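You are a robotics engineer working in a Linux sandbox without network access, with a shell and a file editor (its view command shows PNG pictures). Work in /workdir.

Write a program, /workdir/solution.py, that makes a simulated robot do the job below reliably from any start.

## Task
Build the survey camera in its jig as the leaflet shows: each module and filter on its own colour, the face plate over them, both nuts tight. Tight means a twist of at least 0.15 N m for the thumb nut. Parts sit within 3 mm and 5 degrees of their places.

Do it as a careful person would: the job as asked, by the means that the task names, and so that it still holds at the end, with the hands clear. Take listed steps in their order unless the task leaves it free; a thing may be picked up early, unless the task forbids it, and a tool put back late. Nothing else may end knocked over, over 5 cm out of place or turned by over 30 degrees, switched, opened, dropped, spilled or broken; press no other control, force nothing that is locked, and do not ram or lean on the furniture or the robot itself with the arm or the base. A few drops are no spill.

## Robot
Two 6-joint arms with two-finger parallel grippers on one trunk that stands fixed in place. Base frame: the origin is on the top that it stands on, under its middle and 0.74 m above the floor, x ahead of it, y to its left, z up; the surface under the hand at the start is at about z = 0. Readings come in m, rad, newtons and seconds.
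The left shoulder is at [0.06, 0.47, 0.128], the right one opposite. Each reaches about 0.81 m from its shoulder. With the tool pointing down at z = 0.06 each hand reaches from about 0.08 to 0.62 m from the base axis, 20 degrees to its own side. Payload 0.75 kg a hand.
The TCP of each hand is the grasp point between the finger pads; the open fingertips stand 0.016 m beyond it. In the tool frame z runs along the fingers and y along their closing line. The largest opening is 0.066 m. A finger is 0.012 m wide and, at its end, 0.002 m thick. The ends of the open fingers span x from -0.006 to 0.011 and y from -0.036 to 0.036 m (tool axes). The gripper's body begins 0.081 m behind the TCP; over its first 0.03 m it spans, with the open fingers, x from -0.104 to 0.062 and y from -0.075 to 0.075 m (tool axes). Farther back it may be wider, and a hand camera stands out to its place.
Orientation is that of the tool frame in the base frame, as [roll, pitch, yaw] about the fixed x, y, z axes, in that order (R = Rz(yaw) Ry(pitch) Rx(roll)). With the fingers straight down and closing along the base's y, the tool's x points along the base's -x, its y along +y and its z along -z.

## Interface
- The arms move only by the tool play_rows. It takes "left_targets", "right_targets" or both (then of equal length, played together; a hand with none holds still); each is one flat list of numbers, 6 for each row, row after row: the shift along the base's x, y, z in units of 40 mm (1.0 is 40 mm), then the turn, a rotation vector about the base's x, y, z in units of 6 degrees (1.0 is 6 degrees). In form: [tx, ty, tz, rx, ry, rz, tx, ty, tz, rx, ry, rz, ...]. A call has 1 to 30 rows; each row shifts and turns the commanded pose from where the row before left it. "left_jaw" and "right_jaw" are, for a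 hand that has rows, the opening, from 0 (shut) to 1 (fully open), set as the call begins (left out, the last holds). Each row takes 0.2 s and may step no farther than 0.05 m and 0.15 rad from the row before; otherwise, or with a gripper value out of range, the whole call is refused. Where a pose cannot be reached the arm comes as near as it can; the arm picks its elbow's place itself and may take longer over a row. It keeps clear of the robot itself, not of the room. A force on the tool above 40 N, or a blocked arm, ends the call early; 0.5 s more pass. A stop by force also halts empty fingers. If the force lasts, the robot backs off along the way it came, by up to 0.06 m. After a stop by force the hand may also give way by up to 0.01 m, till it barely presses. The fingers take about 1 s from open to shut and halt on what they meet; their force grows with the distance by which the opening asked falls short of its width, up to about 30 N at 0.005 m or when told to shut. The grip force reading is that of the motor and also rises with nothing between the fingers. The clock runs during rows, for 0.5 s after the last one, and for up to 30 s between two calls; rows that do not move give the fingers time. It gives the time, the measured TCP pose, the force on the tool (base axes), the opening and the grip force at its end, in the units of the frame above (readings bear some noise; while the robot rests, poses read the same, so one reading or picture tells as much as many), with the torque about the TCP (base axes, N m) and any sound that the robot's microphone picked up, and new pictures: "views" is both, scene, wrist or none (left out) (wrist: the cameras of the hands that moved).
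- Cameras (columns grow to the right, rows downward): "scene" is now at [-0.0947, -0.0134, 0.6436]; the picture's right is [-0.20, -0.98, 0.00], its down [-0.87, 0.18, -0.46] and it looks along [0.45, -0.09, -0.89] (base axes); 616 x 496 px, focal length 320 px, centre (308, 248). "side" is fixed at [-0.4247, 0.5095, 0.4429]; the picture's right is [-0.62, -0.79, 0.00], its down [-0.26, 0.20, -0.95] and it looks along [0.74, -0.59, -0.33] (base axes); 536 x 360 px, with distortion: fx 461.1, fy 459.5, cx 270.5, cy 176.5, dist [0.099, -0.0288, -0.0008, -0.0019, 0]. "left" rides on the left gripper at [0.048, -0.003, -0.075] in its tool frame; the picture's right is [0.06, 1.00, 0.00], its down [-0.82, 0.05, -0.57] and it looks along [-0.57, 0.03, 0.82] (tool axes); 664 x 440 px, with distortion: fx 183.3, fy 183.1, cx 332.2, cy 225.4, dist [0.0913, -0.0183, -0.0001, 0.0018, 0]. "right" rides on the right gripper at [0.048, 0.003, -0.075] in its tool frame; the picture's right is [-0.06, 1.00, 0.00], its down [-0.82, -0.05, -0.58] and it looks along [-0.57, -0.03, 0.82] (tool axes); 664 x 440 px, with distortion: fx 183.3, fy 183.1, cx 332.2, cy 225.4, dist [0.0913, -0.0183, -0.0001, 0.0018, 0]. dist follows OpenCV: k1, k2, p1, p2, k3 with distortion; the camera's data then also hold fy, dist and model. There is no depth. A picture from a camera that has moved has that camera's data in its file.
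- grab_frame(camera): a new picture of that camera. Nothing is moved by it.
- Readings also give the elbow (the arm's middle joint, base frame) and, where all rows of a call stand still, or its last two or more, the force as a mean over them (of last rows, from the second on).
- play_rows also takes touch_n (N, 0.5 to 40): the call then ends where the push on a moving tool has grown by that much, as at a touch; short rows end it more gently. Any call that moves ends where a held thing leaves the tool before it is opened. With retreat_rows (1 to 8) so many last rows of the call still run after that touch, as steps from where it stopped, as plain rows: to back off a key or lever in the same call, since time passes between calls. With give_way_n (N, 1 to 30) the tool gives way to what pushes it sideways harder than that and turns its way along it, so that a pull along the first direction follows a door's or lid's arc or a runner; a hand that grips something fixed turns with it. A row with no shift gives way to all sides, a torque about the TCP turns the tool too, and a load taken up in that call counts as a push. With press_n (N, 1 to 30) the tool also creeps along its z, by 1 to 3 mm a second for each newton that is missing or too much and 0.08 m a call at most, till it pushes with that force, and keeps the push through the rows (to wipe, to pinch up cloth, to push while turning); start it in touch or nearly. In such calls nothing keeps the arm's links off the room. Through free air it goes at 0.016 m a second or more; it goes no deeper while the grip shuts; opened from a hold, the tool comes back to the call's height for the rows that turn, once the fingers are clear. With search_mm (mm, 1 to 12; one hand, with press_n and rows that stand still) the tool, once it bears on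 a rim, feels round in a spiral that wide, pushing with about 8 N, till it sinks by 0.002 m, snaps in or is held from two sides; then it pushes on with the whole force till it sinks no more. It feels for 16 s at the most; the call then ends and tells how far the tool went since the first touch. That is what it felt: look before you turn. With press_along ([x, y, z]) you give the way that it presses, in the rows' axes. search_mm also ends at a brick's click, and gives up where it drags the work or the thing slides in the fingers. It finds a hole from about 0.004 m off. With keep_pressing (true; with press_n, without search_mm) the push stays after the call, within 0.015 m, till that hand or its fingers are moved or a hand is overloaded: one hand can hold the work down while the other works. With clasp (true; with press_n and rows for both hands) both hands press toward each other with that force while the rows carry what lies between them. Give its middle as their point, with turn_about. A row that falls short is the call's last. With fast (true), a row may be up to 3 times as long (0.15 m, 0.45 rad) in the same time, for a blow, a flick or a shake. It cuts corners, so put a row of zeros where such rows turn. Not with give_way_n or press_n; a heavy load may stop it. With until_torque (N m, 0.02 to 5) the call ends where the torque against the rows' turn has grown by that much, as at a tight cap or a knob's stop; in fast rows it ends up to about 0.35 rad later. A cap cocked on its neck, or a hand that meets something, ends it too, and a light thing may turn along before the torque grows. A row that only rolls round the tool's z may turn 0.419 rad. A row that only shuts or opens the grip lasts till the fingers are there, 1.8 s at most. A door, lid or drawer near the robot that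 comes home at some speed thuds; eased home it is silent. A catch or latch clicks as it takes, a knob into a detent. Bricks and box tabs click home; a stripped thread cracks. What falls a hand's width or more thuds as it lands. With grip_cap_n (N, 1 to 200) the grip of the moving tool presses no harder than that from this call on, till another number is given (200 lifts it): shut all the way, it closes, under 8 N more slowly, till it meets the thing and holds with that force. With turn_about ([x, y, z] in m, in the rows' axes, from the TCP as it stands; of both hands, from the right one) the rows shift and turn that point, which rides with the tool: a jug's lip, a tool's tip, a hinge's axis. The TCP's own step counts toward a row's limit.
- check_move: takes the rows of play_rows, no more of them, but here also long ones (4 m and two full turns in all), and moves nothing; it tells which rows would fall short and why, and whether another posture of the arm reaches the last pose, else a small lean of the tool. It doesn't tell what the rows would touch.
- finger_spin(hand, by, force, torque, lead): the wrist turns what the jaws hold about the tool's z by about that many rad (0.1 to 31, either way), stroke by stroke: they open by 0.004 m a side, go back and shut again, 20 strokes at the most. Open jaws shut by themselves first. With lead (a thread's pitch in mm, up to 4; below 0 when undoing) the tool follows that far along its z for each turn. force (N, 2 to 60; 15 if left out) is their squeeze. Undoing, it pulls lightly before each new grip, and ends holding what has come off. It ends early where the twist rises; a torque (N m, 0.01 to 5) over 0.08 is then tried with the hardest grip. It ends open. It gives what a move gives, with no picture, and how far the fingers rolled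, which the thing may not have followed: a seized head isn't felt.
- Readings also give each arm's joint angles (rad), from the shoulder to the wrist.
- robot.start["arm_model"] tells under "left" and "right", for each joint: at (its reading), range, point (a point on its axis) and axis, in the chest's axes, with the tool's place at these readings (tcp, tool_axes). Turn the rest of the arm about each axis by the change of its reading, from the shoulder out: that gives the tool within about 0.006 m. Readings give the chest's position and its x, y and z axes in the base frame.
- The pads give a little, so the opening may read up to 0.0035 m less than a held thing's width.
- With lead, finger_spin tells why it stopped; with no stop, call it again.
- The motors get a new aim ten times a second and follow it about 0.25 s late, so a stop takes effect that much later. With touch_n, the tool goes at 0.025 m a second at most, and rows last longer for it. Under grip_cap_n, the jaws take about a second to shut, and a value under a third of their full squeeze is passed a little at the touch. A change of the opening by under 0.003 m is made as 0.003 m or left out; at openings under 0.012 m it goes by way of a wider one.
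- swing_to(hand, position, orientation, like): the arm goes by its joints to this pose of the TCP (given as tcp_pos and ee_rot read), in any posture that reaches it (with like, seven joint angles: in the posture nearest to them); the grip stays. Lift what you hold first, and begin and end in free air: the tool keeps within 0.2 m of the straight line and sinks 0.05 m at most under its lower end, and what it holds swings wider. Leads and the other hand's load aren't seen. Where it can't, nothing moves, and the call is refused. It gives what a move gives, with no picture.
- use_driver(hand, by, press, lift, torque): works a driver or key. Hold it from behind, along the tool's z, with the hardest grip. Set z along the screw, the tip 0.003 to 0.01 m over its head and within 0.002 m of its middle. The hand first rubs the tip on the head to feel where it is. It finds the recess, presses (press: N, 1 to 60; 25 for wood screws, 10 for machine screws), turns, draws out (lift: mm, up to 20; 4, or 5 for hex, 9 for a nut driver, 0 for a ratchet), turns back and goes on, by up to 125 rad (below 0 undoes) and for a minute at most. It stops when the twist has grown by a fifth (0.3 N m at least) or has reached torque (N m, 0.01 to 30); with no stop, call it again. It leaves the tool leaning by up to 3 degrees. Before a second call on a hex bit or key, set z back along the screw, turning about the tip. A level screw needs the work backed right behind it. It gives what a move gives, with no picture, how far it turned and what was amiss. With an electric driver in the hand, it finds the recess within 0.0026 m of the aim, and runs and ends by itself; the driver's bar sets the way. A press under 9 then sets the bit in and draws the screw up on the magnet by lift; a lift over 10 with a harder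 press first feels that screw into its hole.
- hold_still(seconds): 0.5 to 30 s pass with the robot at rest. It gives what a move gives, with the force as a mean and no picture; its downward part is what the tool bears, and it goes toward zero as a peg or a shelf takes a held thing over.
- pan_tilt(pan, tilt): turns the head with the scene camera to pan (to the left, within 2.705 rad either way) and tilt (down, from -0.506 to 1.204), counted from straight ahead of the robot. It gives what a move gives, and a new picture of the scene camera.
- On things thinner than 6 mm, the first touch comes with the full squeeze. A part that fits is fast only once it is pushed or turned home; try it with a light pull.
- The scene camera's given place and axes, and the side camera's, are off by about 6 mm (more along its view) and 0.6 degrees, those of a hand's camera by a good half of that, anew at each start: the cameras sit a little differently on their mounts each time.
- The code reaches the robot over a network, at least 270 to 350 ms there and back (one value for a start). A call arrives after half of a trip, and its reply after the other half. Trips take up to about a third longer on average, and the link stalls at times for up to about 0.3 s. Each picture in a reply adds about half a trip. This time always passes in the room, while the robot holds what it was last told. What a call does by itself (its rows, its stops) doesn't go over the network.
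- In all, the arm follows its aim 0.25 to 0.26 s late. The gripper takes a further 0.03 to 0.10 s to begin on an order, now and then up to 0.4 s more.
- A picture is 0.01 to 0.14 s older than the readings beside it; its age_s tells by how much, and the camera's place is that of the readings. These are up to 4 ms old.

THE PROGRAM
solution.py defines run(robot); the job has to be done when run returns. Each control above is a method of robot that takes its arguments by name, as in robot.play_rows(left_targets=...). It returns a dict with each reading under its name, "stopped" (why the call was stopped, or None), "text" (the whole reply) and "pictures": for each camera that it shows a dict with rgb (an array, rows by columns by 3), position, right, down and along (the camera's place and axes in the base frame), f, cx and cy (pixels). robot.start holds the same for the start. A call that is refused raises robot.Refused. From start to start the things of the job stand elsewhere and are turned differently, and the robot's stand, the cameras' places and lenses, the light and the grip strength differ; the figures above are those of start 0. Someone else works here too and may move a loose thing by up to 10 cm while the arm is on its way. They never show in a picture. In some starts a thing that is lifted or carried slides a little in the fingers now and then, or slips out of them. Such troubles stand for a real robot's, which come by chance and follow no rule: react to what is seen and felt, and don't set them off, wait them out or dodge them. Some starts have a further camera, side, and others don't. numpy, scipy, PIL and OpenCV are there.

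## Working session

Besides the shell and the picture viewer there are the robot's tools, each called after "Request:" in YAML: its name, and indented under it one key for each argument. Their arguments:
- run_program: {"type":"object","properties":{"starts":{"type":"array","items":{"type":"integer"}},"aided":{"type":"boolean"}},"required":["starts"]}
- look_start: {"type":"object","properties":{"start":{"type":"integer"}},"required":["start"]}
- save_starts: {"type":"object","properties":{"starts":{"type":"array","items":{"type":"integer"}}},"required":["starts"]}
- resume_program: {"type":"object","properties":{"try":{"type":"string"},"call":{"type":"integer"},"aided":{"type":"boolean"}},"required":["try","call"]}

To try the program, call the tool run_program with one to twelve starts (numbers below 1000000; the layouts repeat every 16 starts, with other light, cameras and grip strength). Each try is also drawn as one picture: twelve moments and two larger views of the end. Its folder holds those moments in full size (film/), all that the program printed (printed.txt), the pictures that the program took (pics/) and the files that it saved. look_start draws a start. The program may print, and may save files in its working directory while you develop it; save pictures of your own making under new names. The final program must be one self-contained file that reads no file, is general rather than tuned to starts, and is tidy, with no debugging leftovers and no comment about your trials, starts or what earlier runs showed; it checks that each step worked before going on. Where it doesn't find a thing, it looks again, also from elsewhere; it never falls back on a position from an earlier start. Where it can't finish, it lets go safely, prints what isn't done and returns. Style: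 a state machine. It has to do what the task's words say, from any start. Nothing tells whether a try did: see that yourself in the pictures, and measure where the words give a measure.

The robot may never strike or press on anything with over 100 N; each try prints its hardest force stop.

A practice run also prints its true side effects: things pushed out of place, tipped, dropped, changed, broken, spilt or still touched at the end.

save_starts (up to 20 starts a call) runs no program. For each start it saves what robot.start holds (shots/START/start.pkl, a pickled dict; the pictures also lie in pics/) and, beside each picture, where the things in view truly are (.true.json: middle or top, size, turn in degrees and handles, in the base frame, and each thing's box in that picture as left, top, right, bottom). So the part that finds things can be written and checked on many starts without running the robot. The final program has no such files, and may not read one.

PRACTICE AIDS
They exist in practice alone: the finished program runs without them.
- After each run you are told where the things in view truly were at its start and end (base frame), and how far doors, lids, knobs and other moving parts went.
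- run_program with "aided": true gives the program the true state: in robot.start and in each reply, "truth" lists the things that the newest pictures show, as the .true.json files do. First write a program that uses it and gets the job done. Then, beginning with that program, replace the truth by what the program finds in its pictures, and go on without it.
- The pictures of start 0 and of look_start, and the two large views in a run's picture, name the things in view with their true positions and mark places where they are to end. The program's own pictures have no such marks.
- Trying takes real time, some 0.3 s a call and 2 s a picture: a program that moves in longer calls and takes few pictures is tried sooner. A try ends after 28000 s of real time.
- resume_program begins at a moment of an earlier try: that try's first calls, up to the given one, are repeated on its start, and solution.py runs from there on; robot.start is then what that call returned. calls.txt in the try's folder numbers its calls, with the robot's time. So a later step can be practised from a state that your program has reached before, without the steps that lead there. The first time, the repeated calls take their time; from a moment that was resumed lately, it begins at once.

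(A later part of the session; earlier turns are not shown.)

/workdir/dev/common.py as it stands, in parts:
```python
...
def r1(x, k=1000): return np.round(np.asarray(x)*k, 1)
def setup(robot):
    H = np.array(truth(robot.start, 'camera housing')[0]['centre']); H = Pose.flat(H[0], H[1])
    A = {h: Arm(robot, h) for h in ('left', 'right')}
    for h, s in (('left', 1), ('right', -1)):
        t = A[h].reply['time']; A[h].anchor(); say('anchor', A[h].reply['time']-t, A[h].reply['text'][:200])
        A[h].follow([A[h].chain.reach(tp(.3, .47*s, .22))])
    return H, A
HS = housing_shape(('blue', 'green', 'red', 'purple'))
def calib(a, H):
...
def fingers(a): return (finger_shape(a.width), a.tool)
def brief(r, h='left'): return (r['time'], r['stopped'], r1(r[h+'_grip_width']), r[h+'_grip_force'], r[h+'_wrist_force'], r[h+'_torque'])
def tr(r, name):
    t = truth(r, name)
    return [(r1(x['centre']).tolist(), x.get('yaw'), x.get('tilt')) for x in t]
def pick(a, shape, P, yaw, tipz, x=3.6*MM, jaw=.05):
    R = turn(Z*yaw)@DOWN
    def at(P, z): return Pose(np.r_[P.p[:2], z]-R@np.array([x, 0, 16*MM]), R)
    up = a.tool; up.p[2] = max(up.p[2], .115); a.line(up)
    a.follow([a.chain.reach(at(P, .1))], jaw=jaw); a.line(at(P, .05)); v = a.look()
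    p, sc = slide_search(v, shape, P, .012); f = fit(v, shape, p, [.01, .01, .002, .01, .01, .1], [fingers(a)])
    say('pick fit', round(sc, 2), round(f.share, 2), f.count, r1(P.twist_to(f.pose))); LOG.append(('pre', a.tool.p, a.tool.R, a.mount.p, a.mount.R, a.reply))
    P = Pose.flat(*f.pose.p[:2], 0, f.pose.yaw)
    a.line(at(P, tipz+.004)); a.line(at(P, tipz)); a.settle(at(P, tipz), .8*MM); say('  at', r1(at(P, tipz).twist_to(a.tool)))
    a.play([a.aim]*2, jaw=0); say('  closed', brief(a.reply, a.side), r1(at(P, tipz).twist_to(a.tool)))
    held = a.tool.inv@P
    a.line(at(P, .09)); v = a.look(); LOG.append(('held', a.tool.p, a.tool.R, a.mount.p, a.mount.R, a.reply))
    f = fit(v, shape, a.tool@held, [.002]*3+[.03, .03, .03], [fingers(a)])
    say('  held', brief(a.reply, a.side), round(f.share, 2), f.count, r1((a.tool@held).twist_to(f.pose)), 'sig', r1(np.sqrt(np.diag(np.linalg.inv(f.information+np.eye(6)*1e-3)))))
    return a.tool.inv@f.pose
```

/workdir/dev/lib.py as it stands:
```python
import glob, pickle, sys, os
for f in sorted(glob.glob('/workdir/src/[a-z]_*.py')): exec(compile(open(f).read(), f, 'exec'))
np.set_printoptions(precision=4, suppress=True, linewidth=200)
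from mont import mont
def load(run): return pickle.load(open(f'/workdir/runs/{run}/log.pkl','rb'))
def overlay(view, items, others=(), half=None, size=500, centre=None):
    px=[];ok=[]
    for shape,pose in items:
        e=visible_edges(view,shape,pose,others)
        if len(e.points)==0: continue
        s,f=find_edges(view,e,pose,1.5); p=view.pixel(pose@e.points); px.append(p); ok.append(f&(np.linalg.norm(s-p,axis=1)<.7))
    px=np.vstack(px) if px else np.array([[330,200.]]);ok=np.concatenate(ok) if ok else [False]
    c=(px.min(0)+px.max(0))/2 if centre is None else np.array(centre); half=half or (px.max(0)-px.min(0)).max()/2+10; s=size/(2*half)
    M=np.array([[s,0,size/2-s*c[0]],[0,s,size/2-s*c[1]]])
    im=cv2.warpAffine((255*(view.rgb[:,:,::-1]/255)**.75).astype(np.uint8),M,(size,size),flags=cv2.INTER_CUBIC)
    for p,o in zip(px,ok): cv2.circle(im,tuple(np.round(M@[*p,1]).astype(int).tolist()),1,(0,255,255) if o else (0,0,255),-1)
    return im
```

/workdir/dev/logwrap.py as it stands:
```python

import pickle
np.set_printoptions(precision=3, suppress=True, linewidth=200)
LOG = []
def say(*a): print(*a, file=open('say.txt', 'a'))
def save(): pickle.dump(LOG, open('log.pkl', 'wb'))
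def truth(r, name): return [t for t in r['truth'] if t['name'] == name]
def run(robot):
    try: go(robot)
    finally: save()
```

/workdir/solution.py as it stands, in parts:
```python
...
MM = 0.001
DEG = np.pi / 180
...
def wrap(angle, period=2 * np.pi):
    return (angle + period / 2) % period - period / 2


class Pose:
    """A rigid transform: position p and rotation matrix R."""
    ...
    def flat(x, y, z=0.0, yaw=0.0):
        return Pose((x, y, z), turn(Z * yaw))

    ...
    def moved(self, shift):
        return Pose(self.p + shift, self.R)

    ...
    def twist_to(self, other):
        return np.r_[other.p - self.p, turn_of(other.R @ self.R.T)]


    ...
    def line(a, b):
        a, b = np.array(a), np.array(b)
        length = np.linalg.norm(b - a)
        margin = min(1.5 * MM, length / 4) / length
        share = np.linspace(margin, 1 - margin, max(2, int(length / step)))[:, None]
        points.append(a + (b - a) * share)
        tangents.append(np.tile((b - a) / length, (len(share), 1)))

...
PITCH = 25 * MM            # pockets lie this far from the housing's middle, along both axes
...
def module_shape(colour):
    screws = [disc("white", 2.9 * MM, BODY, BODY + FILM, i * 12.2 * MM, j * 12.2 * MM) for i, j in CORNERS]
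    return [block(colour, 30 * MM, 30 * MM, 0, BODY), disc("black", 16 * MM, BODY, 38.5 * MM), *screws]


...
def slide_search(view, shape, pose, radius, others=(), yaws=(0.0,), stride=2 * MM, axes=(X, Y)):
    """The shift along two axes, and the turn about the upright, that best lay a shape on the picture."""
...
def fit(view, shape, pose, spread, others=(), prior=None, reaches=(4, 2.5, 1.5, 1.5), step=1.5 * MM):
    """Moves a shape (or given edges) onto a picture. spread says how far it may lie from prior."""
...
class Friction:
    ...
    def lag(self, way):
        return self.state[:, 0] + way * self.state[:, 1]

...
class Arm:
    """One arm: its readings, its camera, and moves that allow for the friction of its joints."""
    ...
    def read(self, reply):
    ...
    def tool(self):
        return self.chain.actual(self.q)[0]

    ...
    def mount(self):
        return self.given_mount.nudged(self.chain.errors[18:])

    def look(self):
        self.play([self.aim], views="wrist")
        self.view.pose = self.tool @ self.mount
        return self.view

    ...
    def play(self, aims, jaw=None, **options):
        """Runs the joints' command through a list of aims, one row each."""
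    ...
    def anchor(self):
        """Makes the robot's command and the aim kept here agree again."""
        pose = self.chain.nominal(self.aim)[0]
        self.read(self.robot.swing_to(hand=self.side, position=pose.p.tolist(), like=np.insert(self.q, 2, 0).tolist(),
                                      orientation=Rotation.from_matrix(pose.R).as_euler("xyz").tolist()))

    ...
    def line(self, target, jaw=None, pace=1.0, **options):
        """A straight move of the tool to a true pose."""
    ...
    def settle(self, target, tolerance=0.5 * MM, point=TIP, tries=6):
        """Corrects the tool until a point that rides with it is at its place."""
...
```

View /workdir/runs/009_start4/film.png

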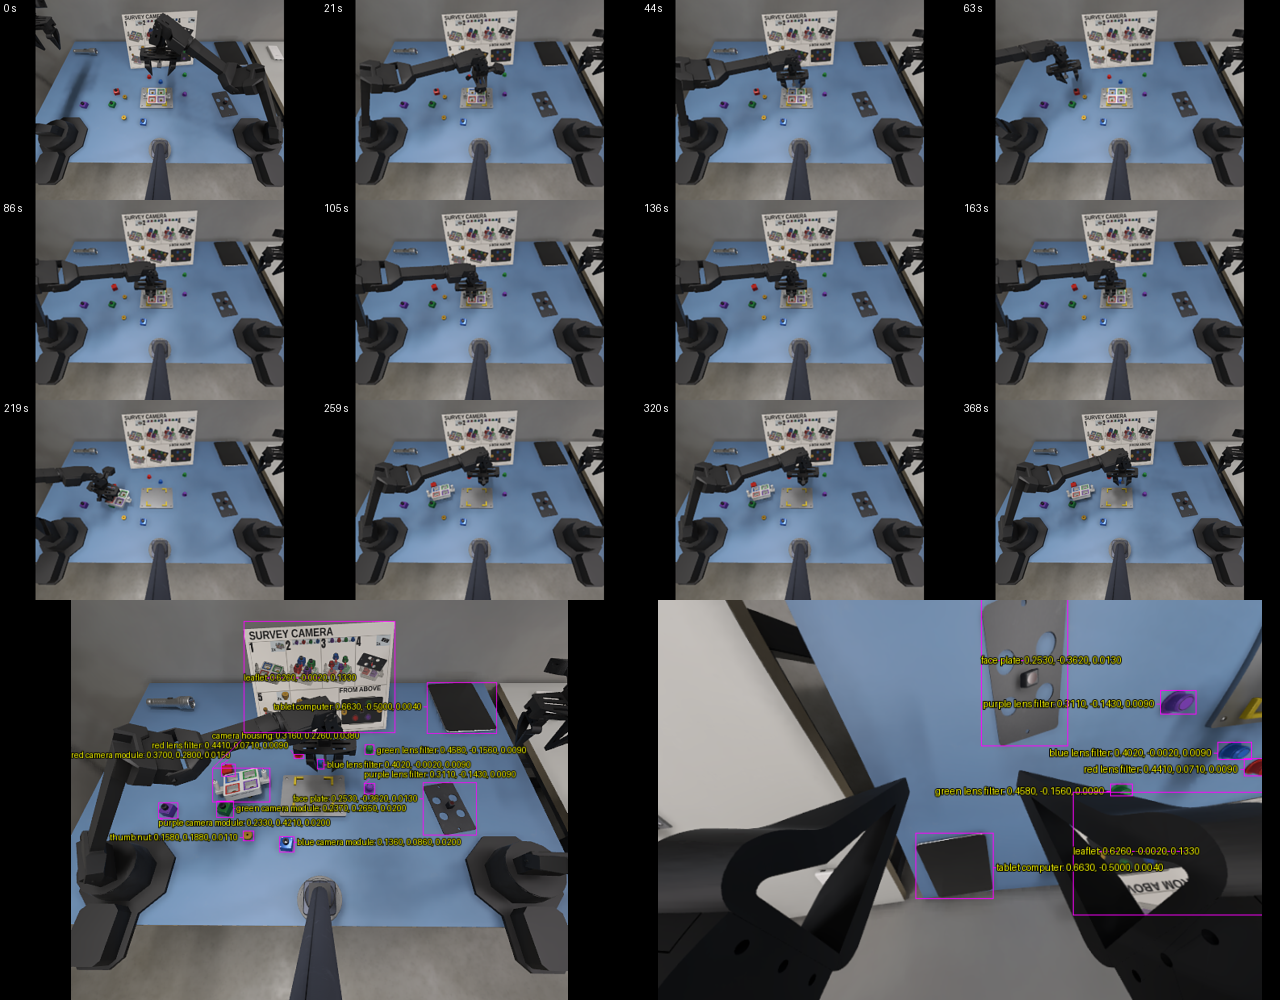

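```bash
cd /workdir && sed -n 20,45p runs/009_start4/calls.txt; ls runs/009_start4/pics | head -20; cat > dev/t.py <<'E'
from lib import *
L=load('009_start4')
for l in L:
    if l[0]=='held': print([x for x in l[-1]['text'].split('\n') if not x.startswith('right')][:14]); break
E
cd dev && python3 t.py; cd ..; grep -n -A40 '^search' runs/009_start4/say.txt | cut -c1-300 | grep -v right_ | head -50
```

```text
20 50.1 s play_rows
21 52.4 s play_rows
22 54.2 s play_rows
23 56.2 s play_rows
24 58.1 s play_rows
25 60.3 s play_rows
26 63.4 s play_rows
27 65.7 s play_rows
28 66.9 s play_rows
29 69.2 s play_rows
30 71.1 s play_rows
31 72.8 s play_rows
32 75.1 s play_rows
33 76.3 s play_rows
34 80.5 s play_rows
35 82.6 s play_rows
36 84.5 s play_rows
37 86.4 s play_rows
38 88.3 s play_rows
39 90.2 s play_rows
40 91.3 s play_rows
41 94.4 s play_rows
42 95.5 s play_rows
43 97.7 s play_rows
44 99.6 s play_rows
45 100.7 s play_rows
000_left.json
000_left.png
000_right.json
000_right.png
000_scene.json
000_scene.png
000_side.json
000_side.png
008_left.json
008_left.png
011_left.json
011_left.png
014_left.json
014_left.png
016_left.json
016_left.png
038_left.json
038_left.png
045_left.json
045_left.png
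['time: 76.3', 'left_tcp_pos: [0.3269, 0.2524, 0.1073]', 'left_ee_rot: [3.138, 0.042, -2.895]', 'left_wrist_force: [-2.7, 1.4, -1.7]', 'left_mean force: [-2.77, 1.76, -1.63]', 'left_torque: [-0.12, -0.15, 0.03]', 'left_grip_width: 0.0', 'left_grip_force: 14.9', 'left_joint angles: [0.705, 0.017, 0.0, 1.965, -0.038, 1.138, 0.967]', 'left_elbow: [0.109, 0.428, 0.4272]', "left joints allow a turn about the tool's z of: [4.014, -2.094]", 'chest position: [0.0, -0.0, 0.128]', 'chest axes: [[1.0, 0.0, 0.0], [0.0, 1.0, 0.0], [0.0, 0.0, 1.0]]', 'head pan, tilt: [0.005, 1.052]']
60:search 20.099999999999994 [-24.3  25.8  -0.2] time: 196.0
61-left_tcp_pos: [0.2643, 0.0398, 0.0313]
62-left_ee_rot: [-3.105, 0.068, 3.128]
63-left_wrist_force: [11.1, -13.4, 10.5]
64-left_mean force: [0.18, -1.43, 10.52]
65-left_torque: [0.22, 0.14, 0.04]
66-left_grip_width: 0.0
67-left_grip_force: 15.3
68-left_joint angles: [1.147, 0.496, 0.0, 1.536, -0.052, 1.049, 1.155]
69-left_elbow: [0.1401, 0.2918, 0.3639]
79-left joints allow a turn about the tool's z of: [4.189, -1.92]
80-the left tool went since the first touch: [-0.0045, 0.0045, 0.0002]
81-chest position: [0.0, -0.0, 0.128]
82-chest axes: [[1.0, 0.0, 0.0001], [0.0, 1.0, 0.0], [-0.0001, 0.0, 1.0]]
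83-head pan, tilt: [0.005, 1.052]
84-    [-24.6  26.1  -0.3] [([356.0, 275.0, 15.0], 116.0, 90)] (197.2, None, np.float64(0.0), 14.6, [11.6, -12.6, 9.8], [0.22, 0.2, 0.12])
85-   open [-27.7  24.3   0.1] (203.5, None, np.float64(16.8), 0.1, [6.7, -9.3, 9.0], [0.11, 0.21, 0.05])
86-   anchored [-27.5  24.7   0.5] (204.7, None, np.float64(16.8), 0.0, [-1.2, 5.2, -6.6], [-0.33, -0.07, -0.03])
87-    [([356.0, 275.0, 15.0], 116.0, 90)]
88-pick fit 0.07 0.04 5 [ 8.6  8.3 -3.  -1.4 -1.8 -0.6]
89-  at [  0.2 -12.9  30.2 -56.8 -27.1  -5.9]
90-  closed (223.1, None, np.float64(0.0), 16.6, [2.0, 0.1, 2.9], [0.24, 0.15, -0.08]) [  1.1 -12.4  30.5 -54.1 -31.1  -9.6]
91-  held (226.5, None, np.float64(0.0), 16.3, [-1.7, 0.1, 0.3], [0.13, 0.19, 0.05]) 0.07 9 [  0.3  -1.7   0.  -18.1   3.4  -3.1] sig [ 1888.4   250.6 12632.9   612.1 28927.4   275.2]
92-hover 0 0 False [-0.4 -0.5 -3.4  3.1  4.3 -3.2] H 0.0 1 [-0.8 -0.  -0.3 -0.  -0.   0.1] M 0.0 [0. 0. 0. 0. 0. 0.]
93-   down [ 24.7 -24.1  19.7] (251.4, None, np.float64(0.0), 16.3, [6.9, -14.2, 2.0], [0.29, 0.18, 0.04])
94-    [([237.0, 265.0, 20.0], -104.0, 0)]
95-hover 0.001 0 True [ 1.  -0.5  2.5 -3.8 -2.7  0.1] H 0.0 0 [ 0.  0.  0. -0. -0.  0.] M 0.0 [0. 0. 0. 0. 0. 0.]
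96-   down [ 26.1 -25.5  20.9] (263.6, None, np.float64(0.0), 16.6, [-0.6, 0.1, -0.7], [0.09, 0.01, 0.0])
97-    [([237.0, 265.0, 20.0], -104.0, 0)]
98-hover 0 0.001 True [ 0.1  1.  -0.5  0.1 -0.8 -1.1] H 0.01 5 [-2.2 -0.  -0.9 -0.3 -0.1  0.8] M 0.0 [0. 0. 0. 0. 0. 0.]
99-   down [ 24.9 -24.3  18.3] (282.5, None, np.float64(0.0), 17.2, [5.4, -12.6, 2.6], [0.34, 0.11, -0.01])
100-    [([237.0, 265.0, 20.0], -104.0, 0)]
--
110:search 13.0 [ 36.  -29.2 -34.2] time: 355.5
111-left_tcp_pos: [0.3277, -0.026, 0.0285]
112-left_ee_rot: [-3.101, 0.098, 3.116]
113-left_wrist_force: [-1.7, 2.1, 2.3]
114-left_mean force: [-0.07, -0.27, 3.28]
115-left_torque: [0.17, 0.11, -0.03]
116-left_grip_width: 0.0
117-left_grip_force: 16.7
118-left_joint angles: [1.1, 0.792, 0.0, 1.012, -0.07, 1.257, 1.089]
119-left_elbow: [0.1762, 0.242, 0.2958]
129-left joints allow a turn about the tool's z of: [4.014, -1.92]
130-chest position: [0.0, -0.0, 0.128]
131-chest axes: [[1.0, 0.0, 0.0], [0.0, 1.0, 0.0], [0.0, 0.0, 1.0]]
132-head pan, tilt: [0.005, 1.052]
133-stops so far: 3, the hardest at 56 N
134-    [ 36.  -28.9 -34.5] [([237.0, 265.0, 20.0], -104.0, 0)] (356.7, None, np.float64(0.0), 16.2, [-1.5, 2.7, 2.1], [0.11, 0.14, 0.02])
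135-   open [ 36.4 -18.  -34.5] (363.0, None, np.float64(33.0), 0.2, [-3.9, 11.9, 14.0], [0.17, 0.28, -0.41])
```

```bash
cd /workdir && python3 dev/mont.py runs/009_start4/pics 038_left 045_left -c 2 -o view/a.png; ls runs/009_start4/film; cat > dev/e6.py <<'E'
def go(robot):
    a = Arm(robot, 'left'); a.anchor()
    for k in range(8):
        r = robot.play_rows(left_targets=[0, 0, .25, 0, 0, 0], views='both' if k in (0, 2, 4) else 'wrist')
        say(k, brief(r), r['left_tcp_pos'], tr(r, 'red camera module'))
E
cat src/[a-e]_*.py dev/logwrap.py dev/common.py dev/e6.py > solution.py
```

```text
00_0s.png
01_21s.png
02_44s.png
03_63s.png
04_86s.png
05_105s.png
06_136s.png
07_163s.png
08_219s.png
09_259s.png
10_320s.png
11_368s.png
```

View /workdir/view/a.png

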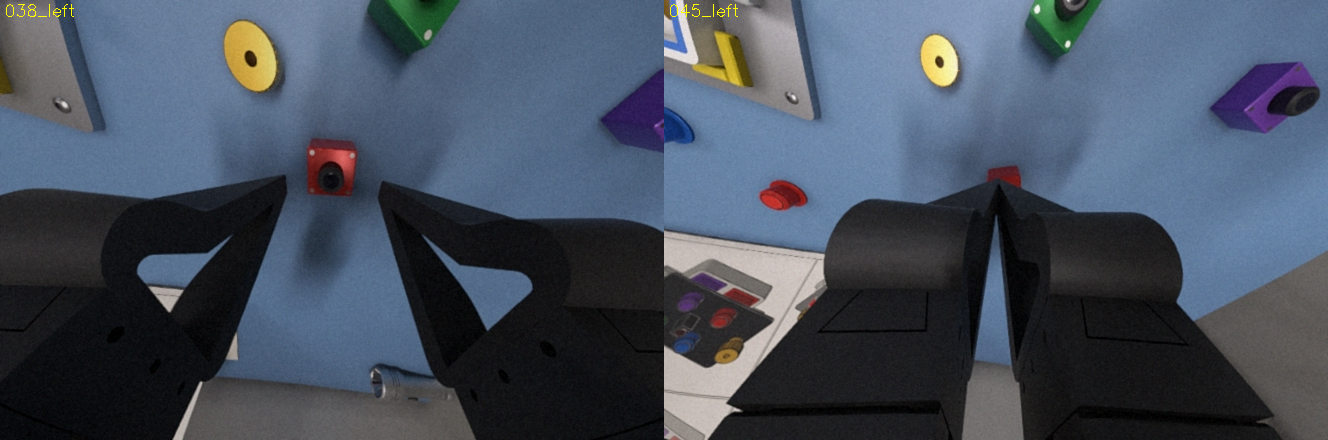

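Request:
resume_program:
  try: "009_start4"
  call: 31
  aided: true

```text
start 4: the program ran to its end; ended at 86 s after 10 calls; force stops 0; side effects: survey module red is still touched; picture: runs/010_start4/film.png
truly, at the start (base frame, m): blue camera module middle [0.136, 0.086, 0.02], turned -6.0 degrees; blue lens filter middle [0.402, -0.002, 0.009], turned 34.0 degrees; green camera module middle [0.237, 0.265, 0.02], turned -104.0 degrees; green lens filter middle [0.458, -0.156, 0.009], turned 167.0 degrees; red camera module middle [0.321, 0.255, 0.02], turned 106.0 degrees; red lens filter middle [0.441, 0.071, 0.009], turned -166.0 degrees; purple camera module middle [0.233, 0.421, 0.02], turned -101.0 degrees; purple lens filter middle [0.311, -0.143, 0.009], turned 89.0 degrees; face plate middle [0.253, -0.362, 0.013], turned 11.0 degrees; thumb nut middle [0.284, 0.202, 0.011], turned 61.0 degrees; thumb nut middle [0.158, 0.188, 0.011], turned 167.0 degrees; camera housing middle [0.288, 0.02, 0.032], turned -90.0 degrees; leaflet middle [0.626, -0.002, 0.133], turned -84.0 degrees; torch middle [0.663, 0.54, 0.022], turned -94.0 degrees
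truly, at the end (base frame, m): blue camera module middle [0.136, 0.086, 0.02], turned -6.0 degrees; blue lens filter middle [0.402, -0.002, 0.009], turned 34.0 degrees; green camera module middle [0.237, 0.265, 0.02], turned -104.0 degrees; green lens filter middle [0.458, -0.156, 0.009], turned 167.0 degrees; red camera module middle [0.317, 0.257, 0.076], turned 105.0 degrees; red lens filter middle [0.441, 0.071, 0.009], turned -166.0 degrees; purple camera module middle [0.233, 0.421, 0.02], turned -101.0 degrees; purple lens filter middle [0.311, -0.143, 0.009], turned 89.0 degrees; face plate middle [0.253, -0.362, 0.013], turned 11.0 degrees; thumb nut middle [0.284, 0.202, 0.011], turned 61.0 degrees; thumb nut middle [0.158, 0.188, 0.011], turned 167.0 degrees; camera housing middle [0.288, 0.02, 0.032], turned -90.0 degrees; leaflet middle [0.626, -0.002, 0.133], turned -84.0 degrees; tablet computer middle [0.663, -0.5, 0.004], turned -86.0 degrees; torch middle [0.663, 0.54, 0.022], turned -94.0 degrees
```

```bash
cd /workdir && cat runs/010_start4/say.txt; ls runs/010_start4/pics | tr '\n' ' '; python3 dev/mont.py runs/010_start4/pics '*_left' -c 4 -r 232,90,432,290 -s 1.6 -o view/a.png
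```

```text
0 (75.8, None, np.float64(28.9), 20.9, [-1.1, 1.0, -5.0], [-0.2, -0.31, 0.01]) [0.3233, 0.2545, 0.0321] [([317.0, 257.0, 20.0], 106.0, 1)]
1 (77.2, None, np.float64(28.9), 20.7, [-1.1, -0.6, -7.3], [-0.19, -0.26, 0.03]) [0.3221, 0.2558, 0.0381] [([316.0, 259.0, 26.0], 106.0, 2)]
2 (78.5, None, np.float64(29.2), 0.4, [-0.7, 0.6, -6.9], [-0.16, -0.3, -0.02]) [0.322, 0.2554, 0.0474] [([316.0, 258.0, 35.0], 106.0, 2)]
3 (80.0, None, np.float64(28.9), 21.4, [1.0, 0.0, -7.9], [-0.19, -0.31, -0.04]) [0.3227, 0.2546, 0.0574] [([316.0, 258.0, 36.0], 105.0, 5)]
4 (81.2, None, np.float64(28.9), 20.8, [-0.1, -0.6, -7.4], [-0.22, -0.26, -0.01]) [0.3227, 0.2548, 0.0669] [([316.0, 258.0, 46.0], 105.0, 5)]
5 (82.8, None, np.float64(28.9), 20.9, [-0.1, -0.3, -8.1], [-0.17, -0.3, -0.01]) [0.3227, 0.2549, 0.0774] [([316.0, 258.0, 56.0], 105.0, 5)]
6 (84.2, None, np.float64(28.9), 20.8, [1.2, -0.6, -8.3], [-0.18, -0.24, -0.02]) [0.3229, 0.2545, 0.0864] [([316.0, 257.0, 65.0], 105.0, 5)]
7 (85.5, None, np.float64(28.9), 21.2, [0.1, -0.3, -6.7], [-0.19, -0.28, 0.0]) [0.3236, 0.2539, 0.0966] [([317.0, 257.0, 75.0], 105.0, 5)]
044_left.json 044_left.png 047_left.json 047_left.png 047_scene.json 047_scene.png 048_left.json 048_left.png 049_left.json 049_left.png 049_scene.json 049_scene.png 050_left.json 050_left.png 051_left.json 051_left.png 051_scene.json 051_scene.png 052_left.json 052_left.png 053_left.json 053_left.png 054_left.json 054_left.png 
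```

View /workdir/view/a.png

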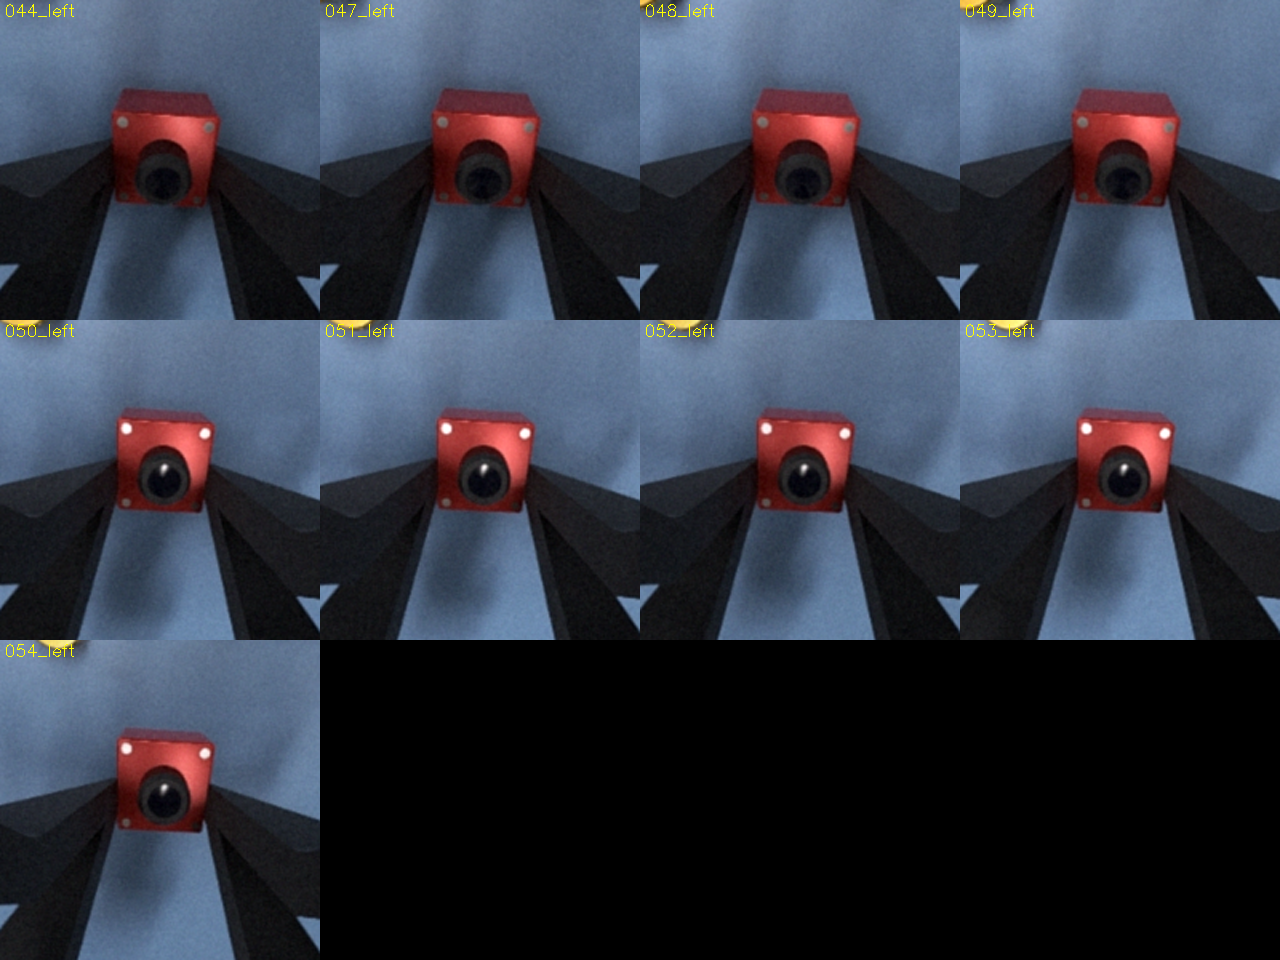

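```bash
cd /workdir && cat > dev/e5.py <<'E'
def go(robot):
    H, A = setup(robot)
    a = A['left']; calib(a, H)
    for colour, corner in (('red', (-1, 1)), ('green', (1, -1))):
        t = truth(robot.start, colour+' camera module')[0]; yaw = wrap(t['yaw']*DEG, 90*DEG)
        shape = module_shape(colour)
        held = pick(a, shape, Pose.flat(*t['centre'][:2], 0, yaw), yaw, .008)
        def over(z, dx=0, dy=0): return Pose.flat(H.p[0]+corner[0]*PITCH+dx, H.p[1]+corner[1]*PITCH+dy, z)@held.inv
        if a.width < .02: return
        a.line(over(.075))
        if a.width < .02: return
        a.line(over(.036))
        for dx, dy in ((0, 0), (.001, 0), (0, .001), (.002, 0), (0, -.002), (.003, .002)) if colour == 'red' else ((0,0),(-.0015,0),(0,.0015)):
            if a.width < .02: return
            a.line(over(.033, dx, dy)); ok = a.settle(over(.033, dx, dy), .5*MM, held.p, 3); v = a.look()
            f = fit(v, HS, H, [.002]*3+[.004]*3, [fingers(a), (shape, a.tool@held)]); g = fit(v, shape, a.tool@held, [.001]*3+[.02]*3, [fingers(a), (HS, H)])
            say('hover', dx, dy, ok, r1(over(.033).twist_to(a.tool)), 'H', round(f.share, 2), f.count, r1(H.twist_to(f.pose)), 'M', round(g.share, 2), r1((a.tool@held).twist_to(g.pose)), tr(a.reply, colour+' camera module'))
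            LOG.append(('hover', a.tool.p, a.tool.R, a.mount.p, a.mount.R, a.reply))
            fs = (a.friction.state.copy(), a.friction.spread.copy())
            a.line(over(.023, dx, dy), pace=.15); say('   down', r1((a.tool@held).p-H.p), brief(a.reply))
            a.friction.state, a.friction.spread = fs
            a.look(); say('   ', tr(a.reply, colour+' camera module'), tr(a.reply, 'camera housing'))
            a.line(over(.036, dx, dy))
        a.line(over(.033, .002, .002)); a.settle(over(.033, .002, .002), .5*MM, held.p, 3)
        if a.width < .02: return
        t0 = a.reply['time']; a.play([a.aim]*3, press_n=10, search_mm=4); say('search', a.reply['time']-t0, r1((a.tool@held).p-H.p), [x for x in a.reply['text'].split('\n') if ':' not in x[:22] or 'touch' in x])
        a.look(); say('   ', r1((a.tool@held).p-H.p), tr(a.reply, colour+' camera module'), brief(a.reply))
        a.play([a.aim]*2, jaw=.038); say('   open', r1((a.tool@held).p-H.p), brief(a.reply))
        a.aim = a.q+a.friction.lag(0); a.anchor(); say('   anchored', r1((a.tool@held).p-H.p), brief(a.reply))
        a.line(a.tool.moved(Z*.05)); a.look(); say('   ', tr(a.reply, colour+' camera module'), tr(a.reply, 'camera housing'))
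        LOG.append(('after', a.tool.p, a.tool.R, a.mount.p, a.mount.R, a.reply))
E
python3 - <<'E'
s=open('/workdir/dev/common.py').read()
s=s.replace("""    f = fit(v, shape, a.tool@held, [.002]*3+[.03, .03, .03], [fingers(a)])""","""    p, sc = slide_search(v, shape, a.tool@held, .016, [fingers(a)], stride=MM, axes=(a.tool.R[:,0], a.tool.R[:,2]))
    f = fit(v, shape, p, [.004]*3+[.1, .1, .05], [fingers(a)], reaches=(5,4,3,2,1.5,1.5))""")
s=s.replace("t = A[h].reply['time']; A[h].anchor(); say('anchor', A[h].reply['time']-t, A[h].reply['text'][:200])","A[h].anchor()")
s=s.replace("r1(r[h+'_grip_width'])","float(r1(r[h+'_grip_width']))")
open('/workdir/dev/common.py','w').write(s)
E
cat src/[a-e]_*.py dev/logwrap.py dev/common.py dev/e5.py > solution.py
```

```text
(no output)
```

Request:
run_program:
  starts: [4]
  aided: true

```text
start 4: the program ran to its end; ended at 252 s after 117 calls; force stops 0; side effects: none; picture: runs/011_start4/film.png
truly, at the start (base frame, m): blue camera module middle [0.136, 0.086, 0.02], turned -6.0 degrees; blue lens filter middle [0.402, -0.002, 0.009], turned 34.0 degrees; green camera module middle [0.237, 0.265, 0.02], turned -104.0 degrees; green lens filter middle [0.458, -0.156, 0.009], turned 167.0 degrees; red camera module middle [0.321, 0.255, 0.02], turned 106.0 degrees; red lens filter middle [0.441, 0.071, 0.009], turned -166.0 degrees; purple camera module middle [0.233, 0.421, 0.02], turned -101.0 degrees; purple lens filter middle [0.311, -0.143, 0.009], turned 89.0 degrees; face plate middle [0.253, -0.362, 0.013], turned 11.0 degrees; thumb nut middle [0.284, 0.202, 0.011], turned 61.0 degrees; thumb nut middle [0.158, 0.188, 0.011], turned 167.0 degrees; camera housing middle [0.288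, 0.02, 0.032], turned -90.0 degrees; leaflet middle [0.626, -0.002, 0.133], turned -84.0 degrees; torch middle [0.663, 0.54, 0.022], turned -94.0 degrees
truly, at the end (base frame, m): blue camera module middle [0.136, 0.086, 0.02], turned -6.0 degrees; blue lens filter middle [0.402, -0.002, 0.009], turned 34.0 degrees; green camera module middle [0.309, -0.005, 0.04], turned -90.0 degrees; green lens filter middle [0.458, -0.156, 0.009], turned 167.0 degrees; red camera module middle [0.259, 0.044, 0.04], turned 90.0 degrees; red lens filter middle [0.441, 0.071, 0.009], turned -166.0 degrees; purple camera module middle [0.233, 0.421, 0.02], turned -101.0 degrees; purple lens filter middle [0.311, -0.143, 0.009], turned 89.0 degrees; face plate middle [0.253, -0.362, 0.013], turned 11.0 degrees; thumb nut middle [0.284, 0.202, 0.011], turned 61.0 degrees; thumb nut middle [0.158, 0.188, 0.011], turned 167.0 degrees; camera housing middle [0.288, 0.02, 0.032], turned -90.0 degrees; leaflet middle [0.626, -0.002, 0.133], turned -84.0 degrees; tablet computer middle [0.663, -0.5, 0.004], turned -86.0 degrees
```

```bash
cd /workdir && tail -n +7 runs/011_start4/say.txt | cut -c1-400
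```

```text
pick fit 0.64 0.92 166 [ 1.7 -0.1 -3.2 -1.8 -6.  -6.4]
  at [-0.3 -0.3 -0.9  1.6  4.2  4.3]
  closed (46.8, None, 28.9, 21.3, [0.8, -0.9, -0.6], [0.0, -0.02, -0.03]) [-0.2 -0.4 -0.8 -0.1  4.   4.1]
  held (50.6, None, 28.9, 20.8, [1.6, -2.2, 0.7], [0.22, 0.08, -0.02]) 0.9 120 [ 0.8  0.1 -3.   7.1 -6.3  8.7] sig [0.1 0.1 0.1 3.1 2.5 3.1]
hover 0 0 False [ 0.2  1.1 -0.9  4.  -1.3  0.2] H 0.9 257 [-0.1  0.4 -0.2  0.6 -1.6  0.1] M 0.81 [ 0.   0.2  0.1  6.7 -3.4  1.9] [([262.0, 46.0, 55.0], 90.0, 0)]
   down [-24.   24.1  25.3] (69.0, None, 28.9, 21.3, [1.9, -1.7, 0.8], [0.3, 0.18, 0.04])
    [([263.0, 44.0, 48.0], 90.0, 1)] [([288.0, 20.0, 32.0], -90.0, 0)]
hover 0.001 0 False [ 1.3 -0.7  0.3 -2.7  0.3 -0.3] H 0.92 264 [ 0.1  0.1 -0.1 -1.9 -2.1  0.2] M 0.89 [ -0.1  -0.4   0.3 -17.9  -1.1  -8.3] [([263.0, 44.0, 56.0], 90.0, 1)]
   down [-24.1  25.7  23.5] (83.9, None, 28.9, 21.0, [-3.2, 7.5, -3.4], [-0.31, -0.22, -0.04])
    [([262.0, 45.0, 46.0], 90.0, 0)] [([288.0, 20.0, 32.0], -90.0, 0)]
hover 0 0.001 True [-0.2  0.7  0.8 -0.4 -2.5 -2. ] H 0.92 262 [-0.2  0.4 -0.  -0.8 -1.6  2.4] M 0.85 [ -0.1  -0.5   0.3 -18.8  -2.5  -5.3] [([261.0, 45.0, 56.0], 90.0, 0)]
   down [-24.5  25.9  24.3] (93.1, None, 28.9, 21.1, [0.3, -1.7, -0.1], [0.06, -0.06, -0.03])
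    [([262.0, 46.0, 47.0], 90.0, 1)] [([288.0, 20.0, 32.0], -90.0, 0)]
hover 0.002 0 False [ 2.2 -0.5  0.5 -0.8 -0.9  1. ] H 0.92 271 [-0.6  0.8 -0.1 -0.7 -1.4  0.2] M 0.87 [-0.2  0.   0.6 -2.3 -4.9 -2.9] [([264.0, 44.0, 56.0], 90.0, 0)]
   down [-22.7  23.1  25.9] (108.0, None, 28.9, 20.8, [3.6, -4.1, 3.4], [0.21, 0.04, 0.0])
    [([264.0, 43.0, 48.0], 90.0, 1)] [([288.0, 20.0, 32.0], -90.0, 0)]
hover 0 -0.002 False [-0.3 -2.4  0.1 -4.1  2.2  1.8] H 0.93 264 [-0.5  0.6 -0.1 -1.1 -1.3  0.3] M 0.88 [-0.1  0.   0.5 -3.1 -6.1 -6.1] [([261.0, 42.0, 56.0], 90.0, 1)]
   down [-24.7  22.9  25.7] (123.1, None, 28.9, 21.2, [2.3, -4.5, 2.6], [0.21, -0.02, -0.04])
    [([262.0, 43.0, 48.0], 90.0, 1)] [([288.0, 20.0, 32.0], -90.0, 0)]
hover 0.003 0.002 True [ 2.4  2.1 -0.1  2.4  2.4 -1.9] H 0.91 265 [-0.4  0.6  0.  -0.  -2.5  0.2] M 0.91 [-0.  -0.2  0.3 -8.7 -5.8 -1.1] [([264.0, 47.0, 55.0], 90.0, 0)]
   down [-22.7  26.3  25.3] (132.4, None, 28.9, 20.8, [1.7, -4.8, -0.6], [0.04, 0.16, -0.03])
    [([264.0, 46.0, 48.0], 90.0, 0)] [([288.0, 20.0, 32.0], -90.0, 0)]
search 11.599999999999994 [-23.7  25.5  19.9] ["left joints allow a turn about the tool's z of: [4.189, -1.92]", 'the left tool went since the first touch: [-0.0029, 0.0021, -0.006]', 'stopped in row 3 (left hand): it sank and bears again, or is held from two sides; the commanded pose is now the measured one']
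    [-23.8  25.4  20. ] [([260.0, 46.0, 44.0], 92.0, 18)] (152.3, None, 29.1, 21.4, [-0.6, 3.4, -0.4], [-0.27, -0.11, 0.0])
   open [-23.7  25.3  20.2] (154.1, None, 38.1, 0.0, [-1.3, 3.6, -1.4], [-0.31, -0.08, 0.02])
   anchored [-23.9  25.   20.4] (155.2, None, 38.1, 0.0, [-2.4, 3.4, -2.6], [-0.2, -0.14, -0.02])
    [([259.0, 45.0, 40.0], 90.0, 33)] [([288.0, 21.0, 32.0], -90.0, 0)]
pick fit 0.53 0.93 168 [  2.7   0.9  -3.5   4.  -10.3  -2.8]
  at [-0.3 -0.4  0.4  2.2  1.8  6.6]
  closed (173.5, None, 28.9, 21.4, [1.3, -2.6, -0.6], [0.1, 0.12, 0.05]) [-0.6 -0.7  0.5  3.9 -0.8  3. ]
  held (177.3, None, 28.9, 20.7, [0.6, -1.0, 0.9], [0.29, 0.18, -0.03]) 0.89 119 [  0.4  -0.6  -3.5   6.9 -11.4   4.1] sig [0.1 0.1 0.1 2.9 2.5 3.1]
hover 0 0 False [-0.2  0.7  0.9 -0.6 -0.7  0.2] H 0.68 317 [-0.4 -0.1 -0.   2.  -0.8 -1.3] M 0.86 [-0.8 -0.3 -3.2 -8.3 -3.3  5. ] [([312.0, -4.0, 51.0], -90.0, 1)]
   down [ 25.  -24.   26.3] (196.3, None, 28.9, 21.0, [-4.8, 10.8, -3.4], [-0.29, -0.26, -0.05])
    [([312.0, -4.0, 44.0], -90.0, 1)] [([287.0, 20.0, 32.0], -90.0, 0)]
hover -0.0015 0 False [-1.1  0.3  0.6 -0.6 -0.7  1.1] H 0.65 306 [-0.3  0.4 -0.3  4.2 -3.2  1.7] M 0.21 [  0.2  -0.5  -3.1 -29.7  45.1  -6.1] [([311.0, -5.0, 48.0], -89.0, 1)]
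   down [ 24.6 -24.3  25. ] (211.5, None, 28.9, 21.2, [-0.8, 3.9, -4.5], [-0.15, -0.2, -0.02])
    [([312.0, -4.0, 40.0], -90.0, 1)] [([287.0, 21.0, 32.0], -90.0, 0)]
hover 0 0.0015 True [-0.3  1.8  0.2 -0.8  3.5  1.8] H 0.68 313 [-0.7  0.3  0.1  0.9  0.1  1.6] M 0.3 [-0.8  0.3 -2.2  9.3 76.8  4.1] [([312.0, -3.0, 48.0], -90.0, 1)]
   down [ 24.8 -23.7  26.4] (224.5, None, 28.9, 21.2, [0.5, -2.0, -0.7], [0.0, 0.09, 0.0])
    [([312.0, -4.0, 41.0], -90.0, 1)] [([287.0, 21.0, 32.0], -90.0, 0)]
search 8.0 [ 22.5 -25.7  23.4] ["left joints allow a turn about the tool's z of: [4.014, -1.92]", 'the left tool went since the first touch: [-0.0062, 0.0, -0.0099]', 'stopped in row 3 (left hand): it sank and bears again, or is held from two sides; the commanded pose is now the measured one']
    [ 22.4 -25.8  23.6] [([309.0, -5.0, 41.0], -89.0, 28)] (244.5, None, 29.1, 21.1, [-0.2, 0.5, 0.7], [0.03, -0.09, -0.04])
   open [ 22.  -26.   23.6] (246.7, None, 38.1, 0.0, [-1.3, 0.4, 0.4], [0.11, 0.0, -0.01])
   anchored [ 22.4 -25.6  23.7] (247.7, None, 38.1, 0.2, [-0.6, 2.1, -2.4], [-0.35, -0.11, -0.03])
    [([309.0, -5.0, 40.0], -90.0, 31)] [([288.0, 20.0, 32.0], -90.0, 0)]
```

```bash
cd /workdir && ls runs/011_start4/pics/*left.png | tr '\n' ' ' | sed 's#runs/011_start4/pics/##g'; f=$(ls runs/011_start4/pics/*left.png | sed -n '7p;8p;9p;20p;21p;22p;23p;30p;31p' | xargs -n1 basename | sed 's/.png//'); python3 dev/mont.py runs/011_start4/pics $f -c 3 -r 202,30,462,270 -s 1.7 -o view/a.png
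```

```text
000_left.png 008_left.png 011_left.png 014_left.png 016_left.png 022_left.png 029_left.png 038_left.png 041_left.png 049_left.png 051_left.png 055_left.png 058_left.png 066_left.png 069_left.png 076_left.png 079_left.png 082_left.png 085_left.png 092_left.png 096_left.png 101_left.png 107_left.png 116_left.png 118_left.png 125_left.png 127_left.png 133_left.png 135_left.png 144_left.png 148_left.png 
```

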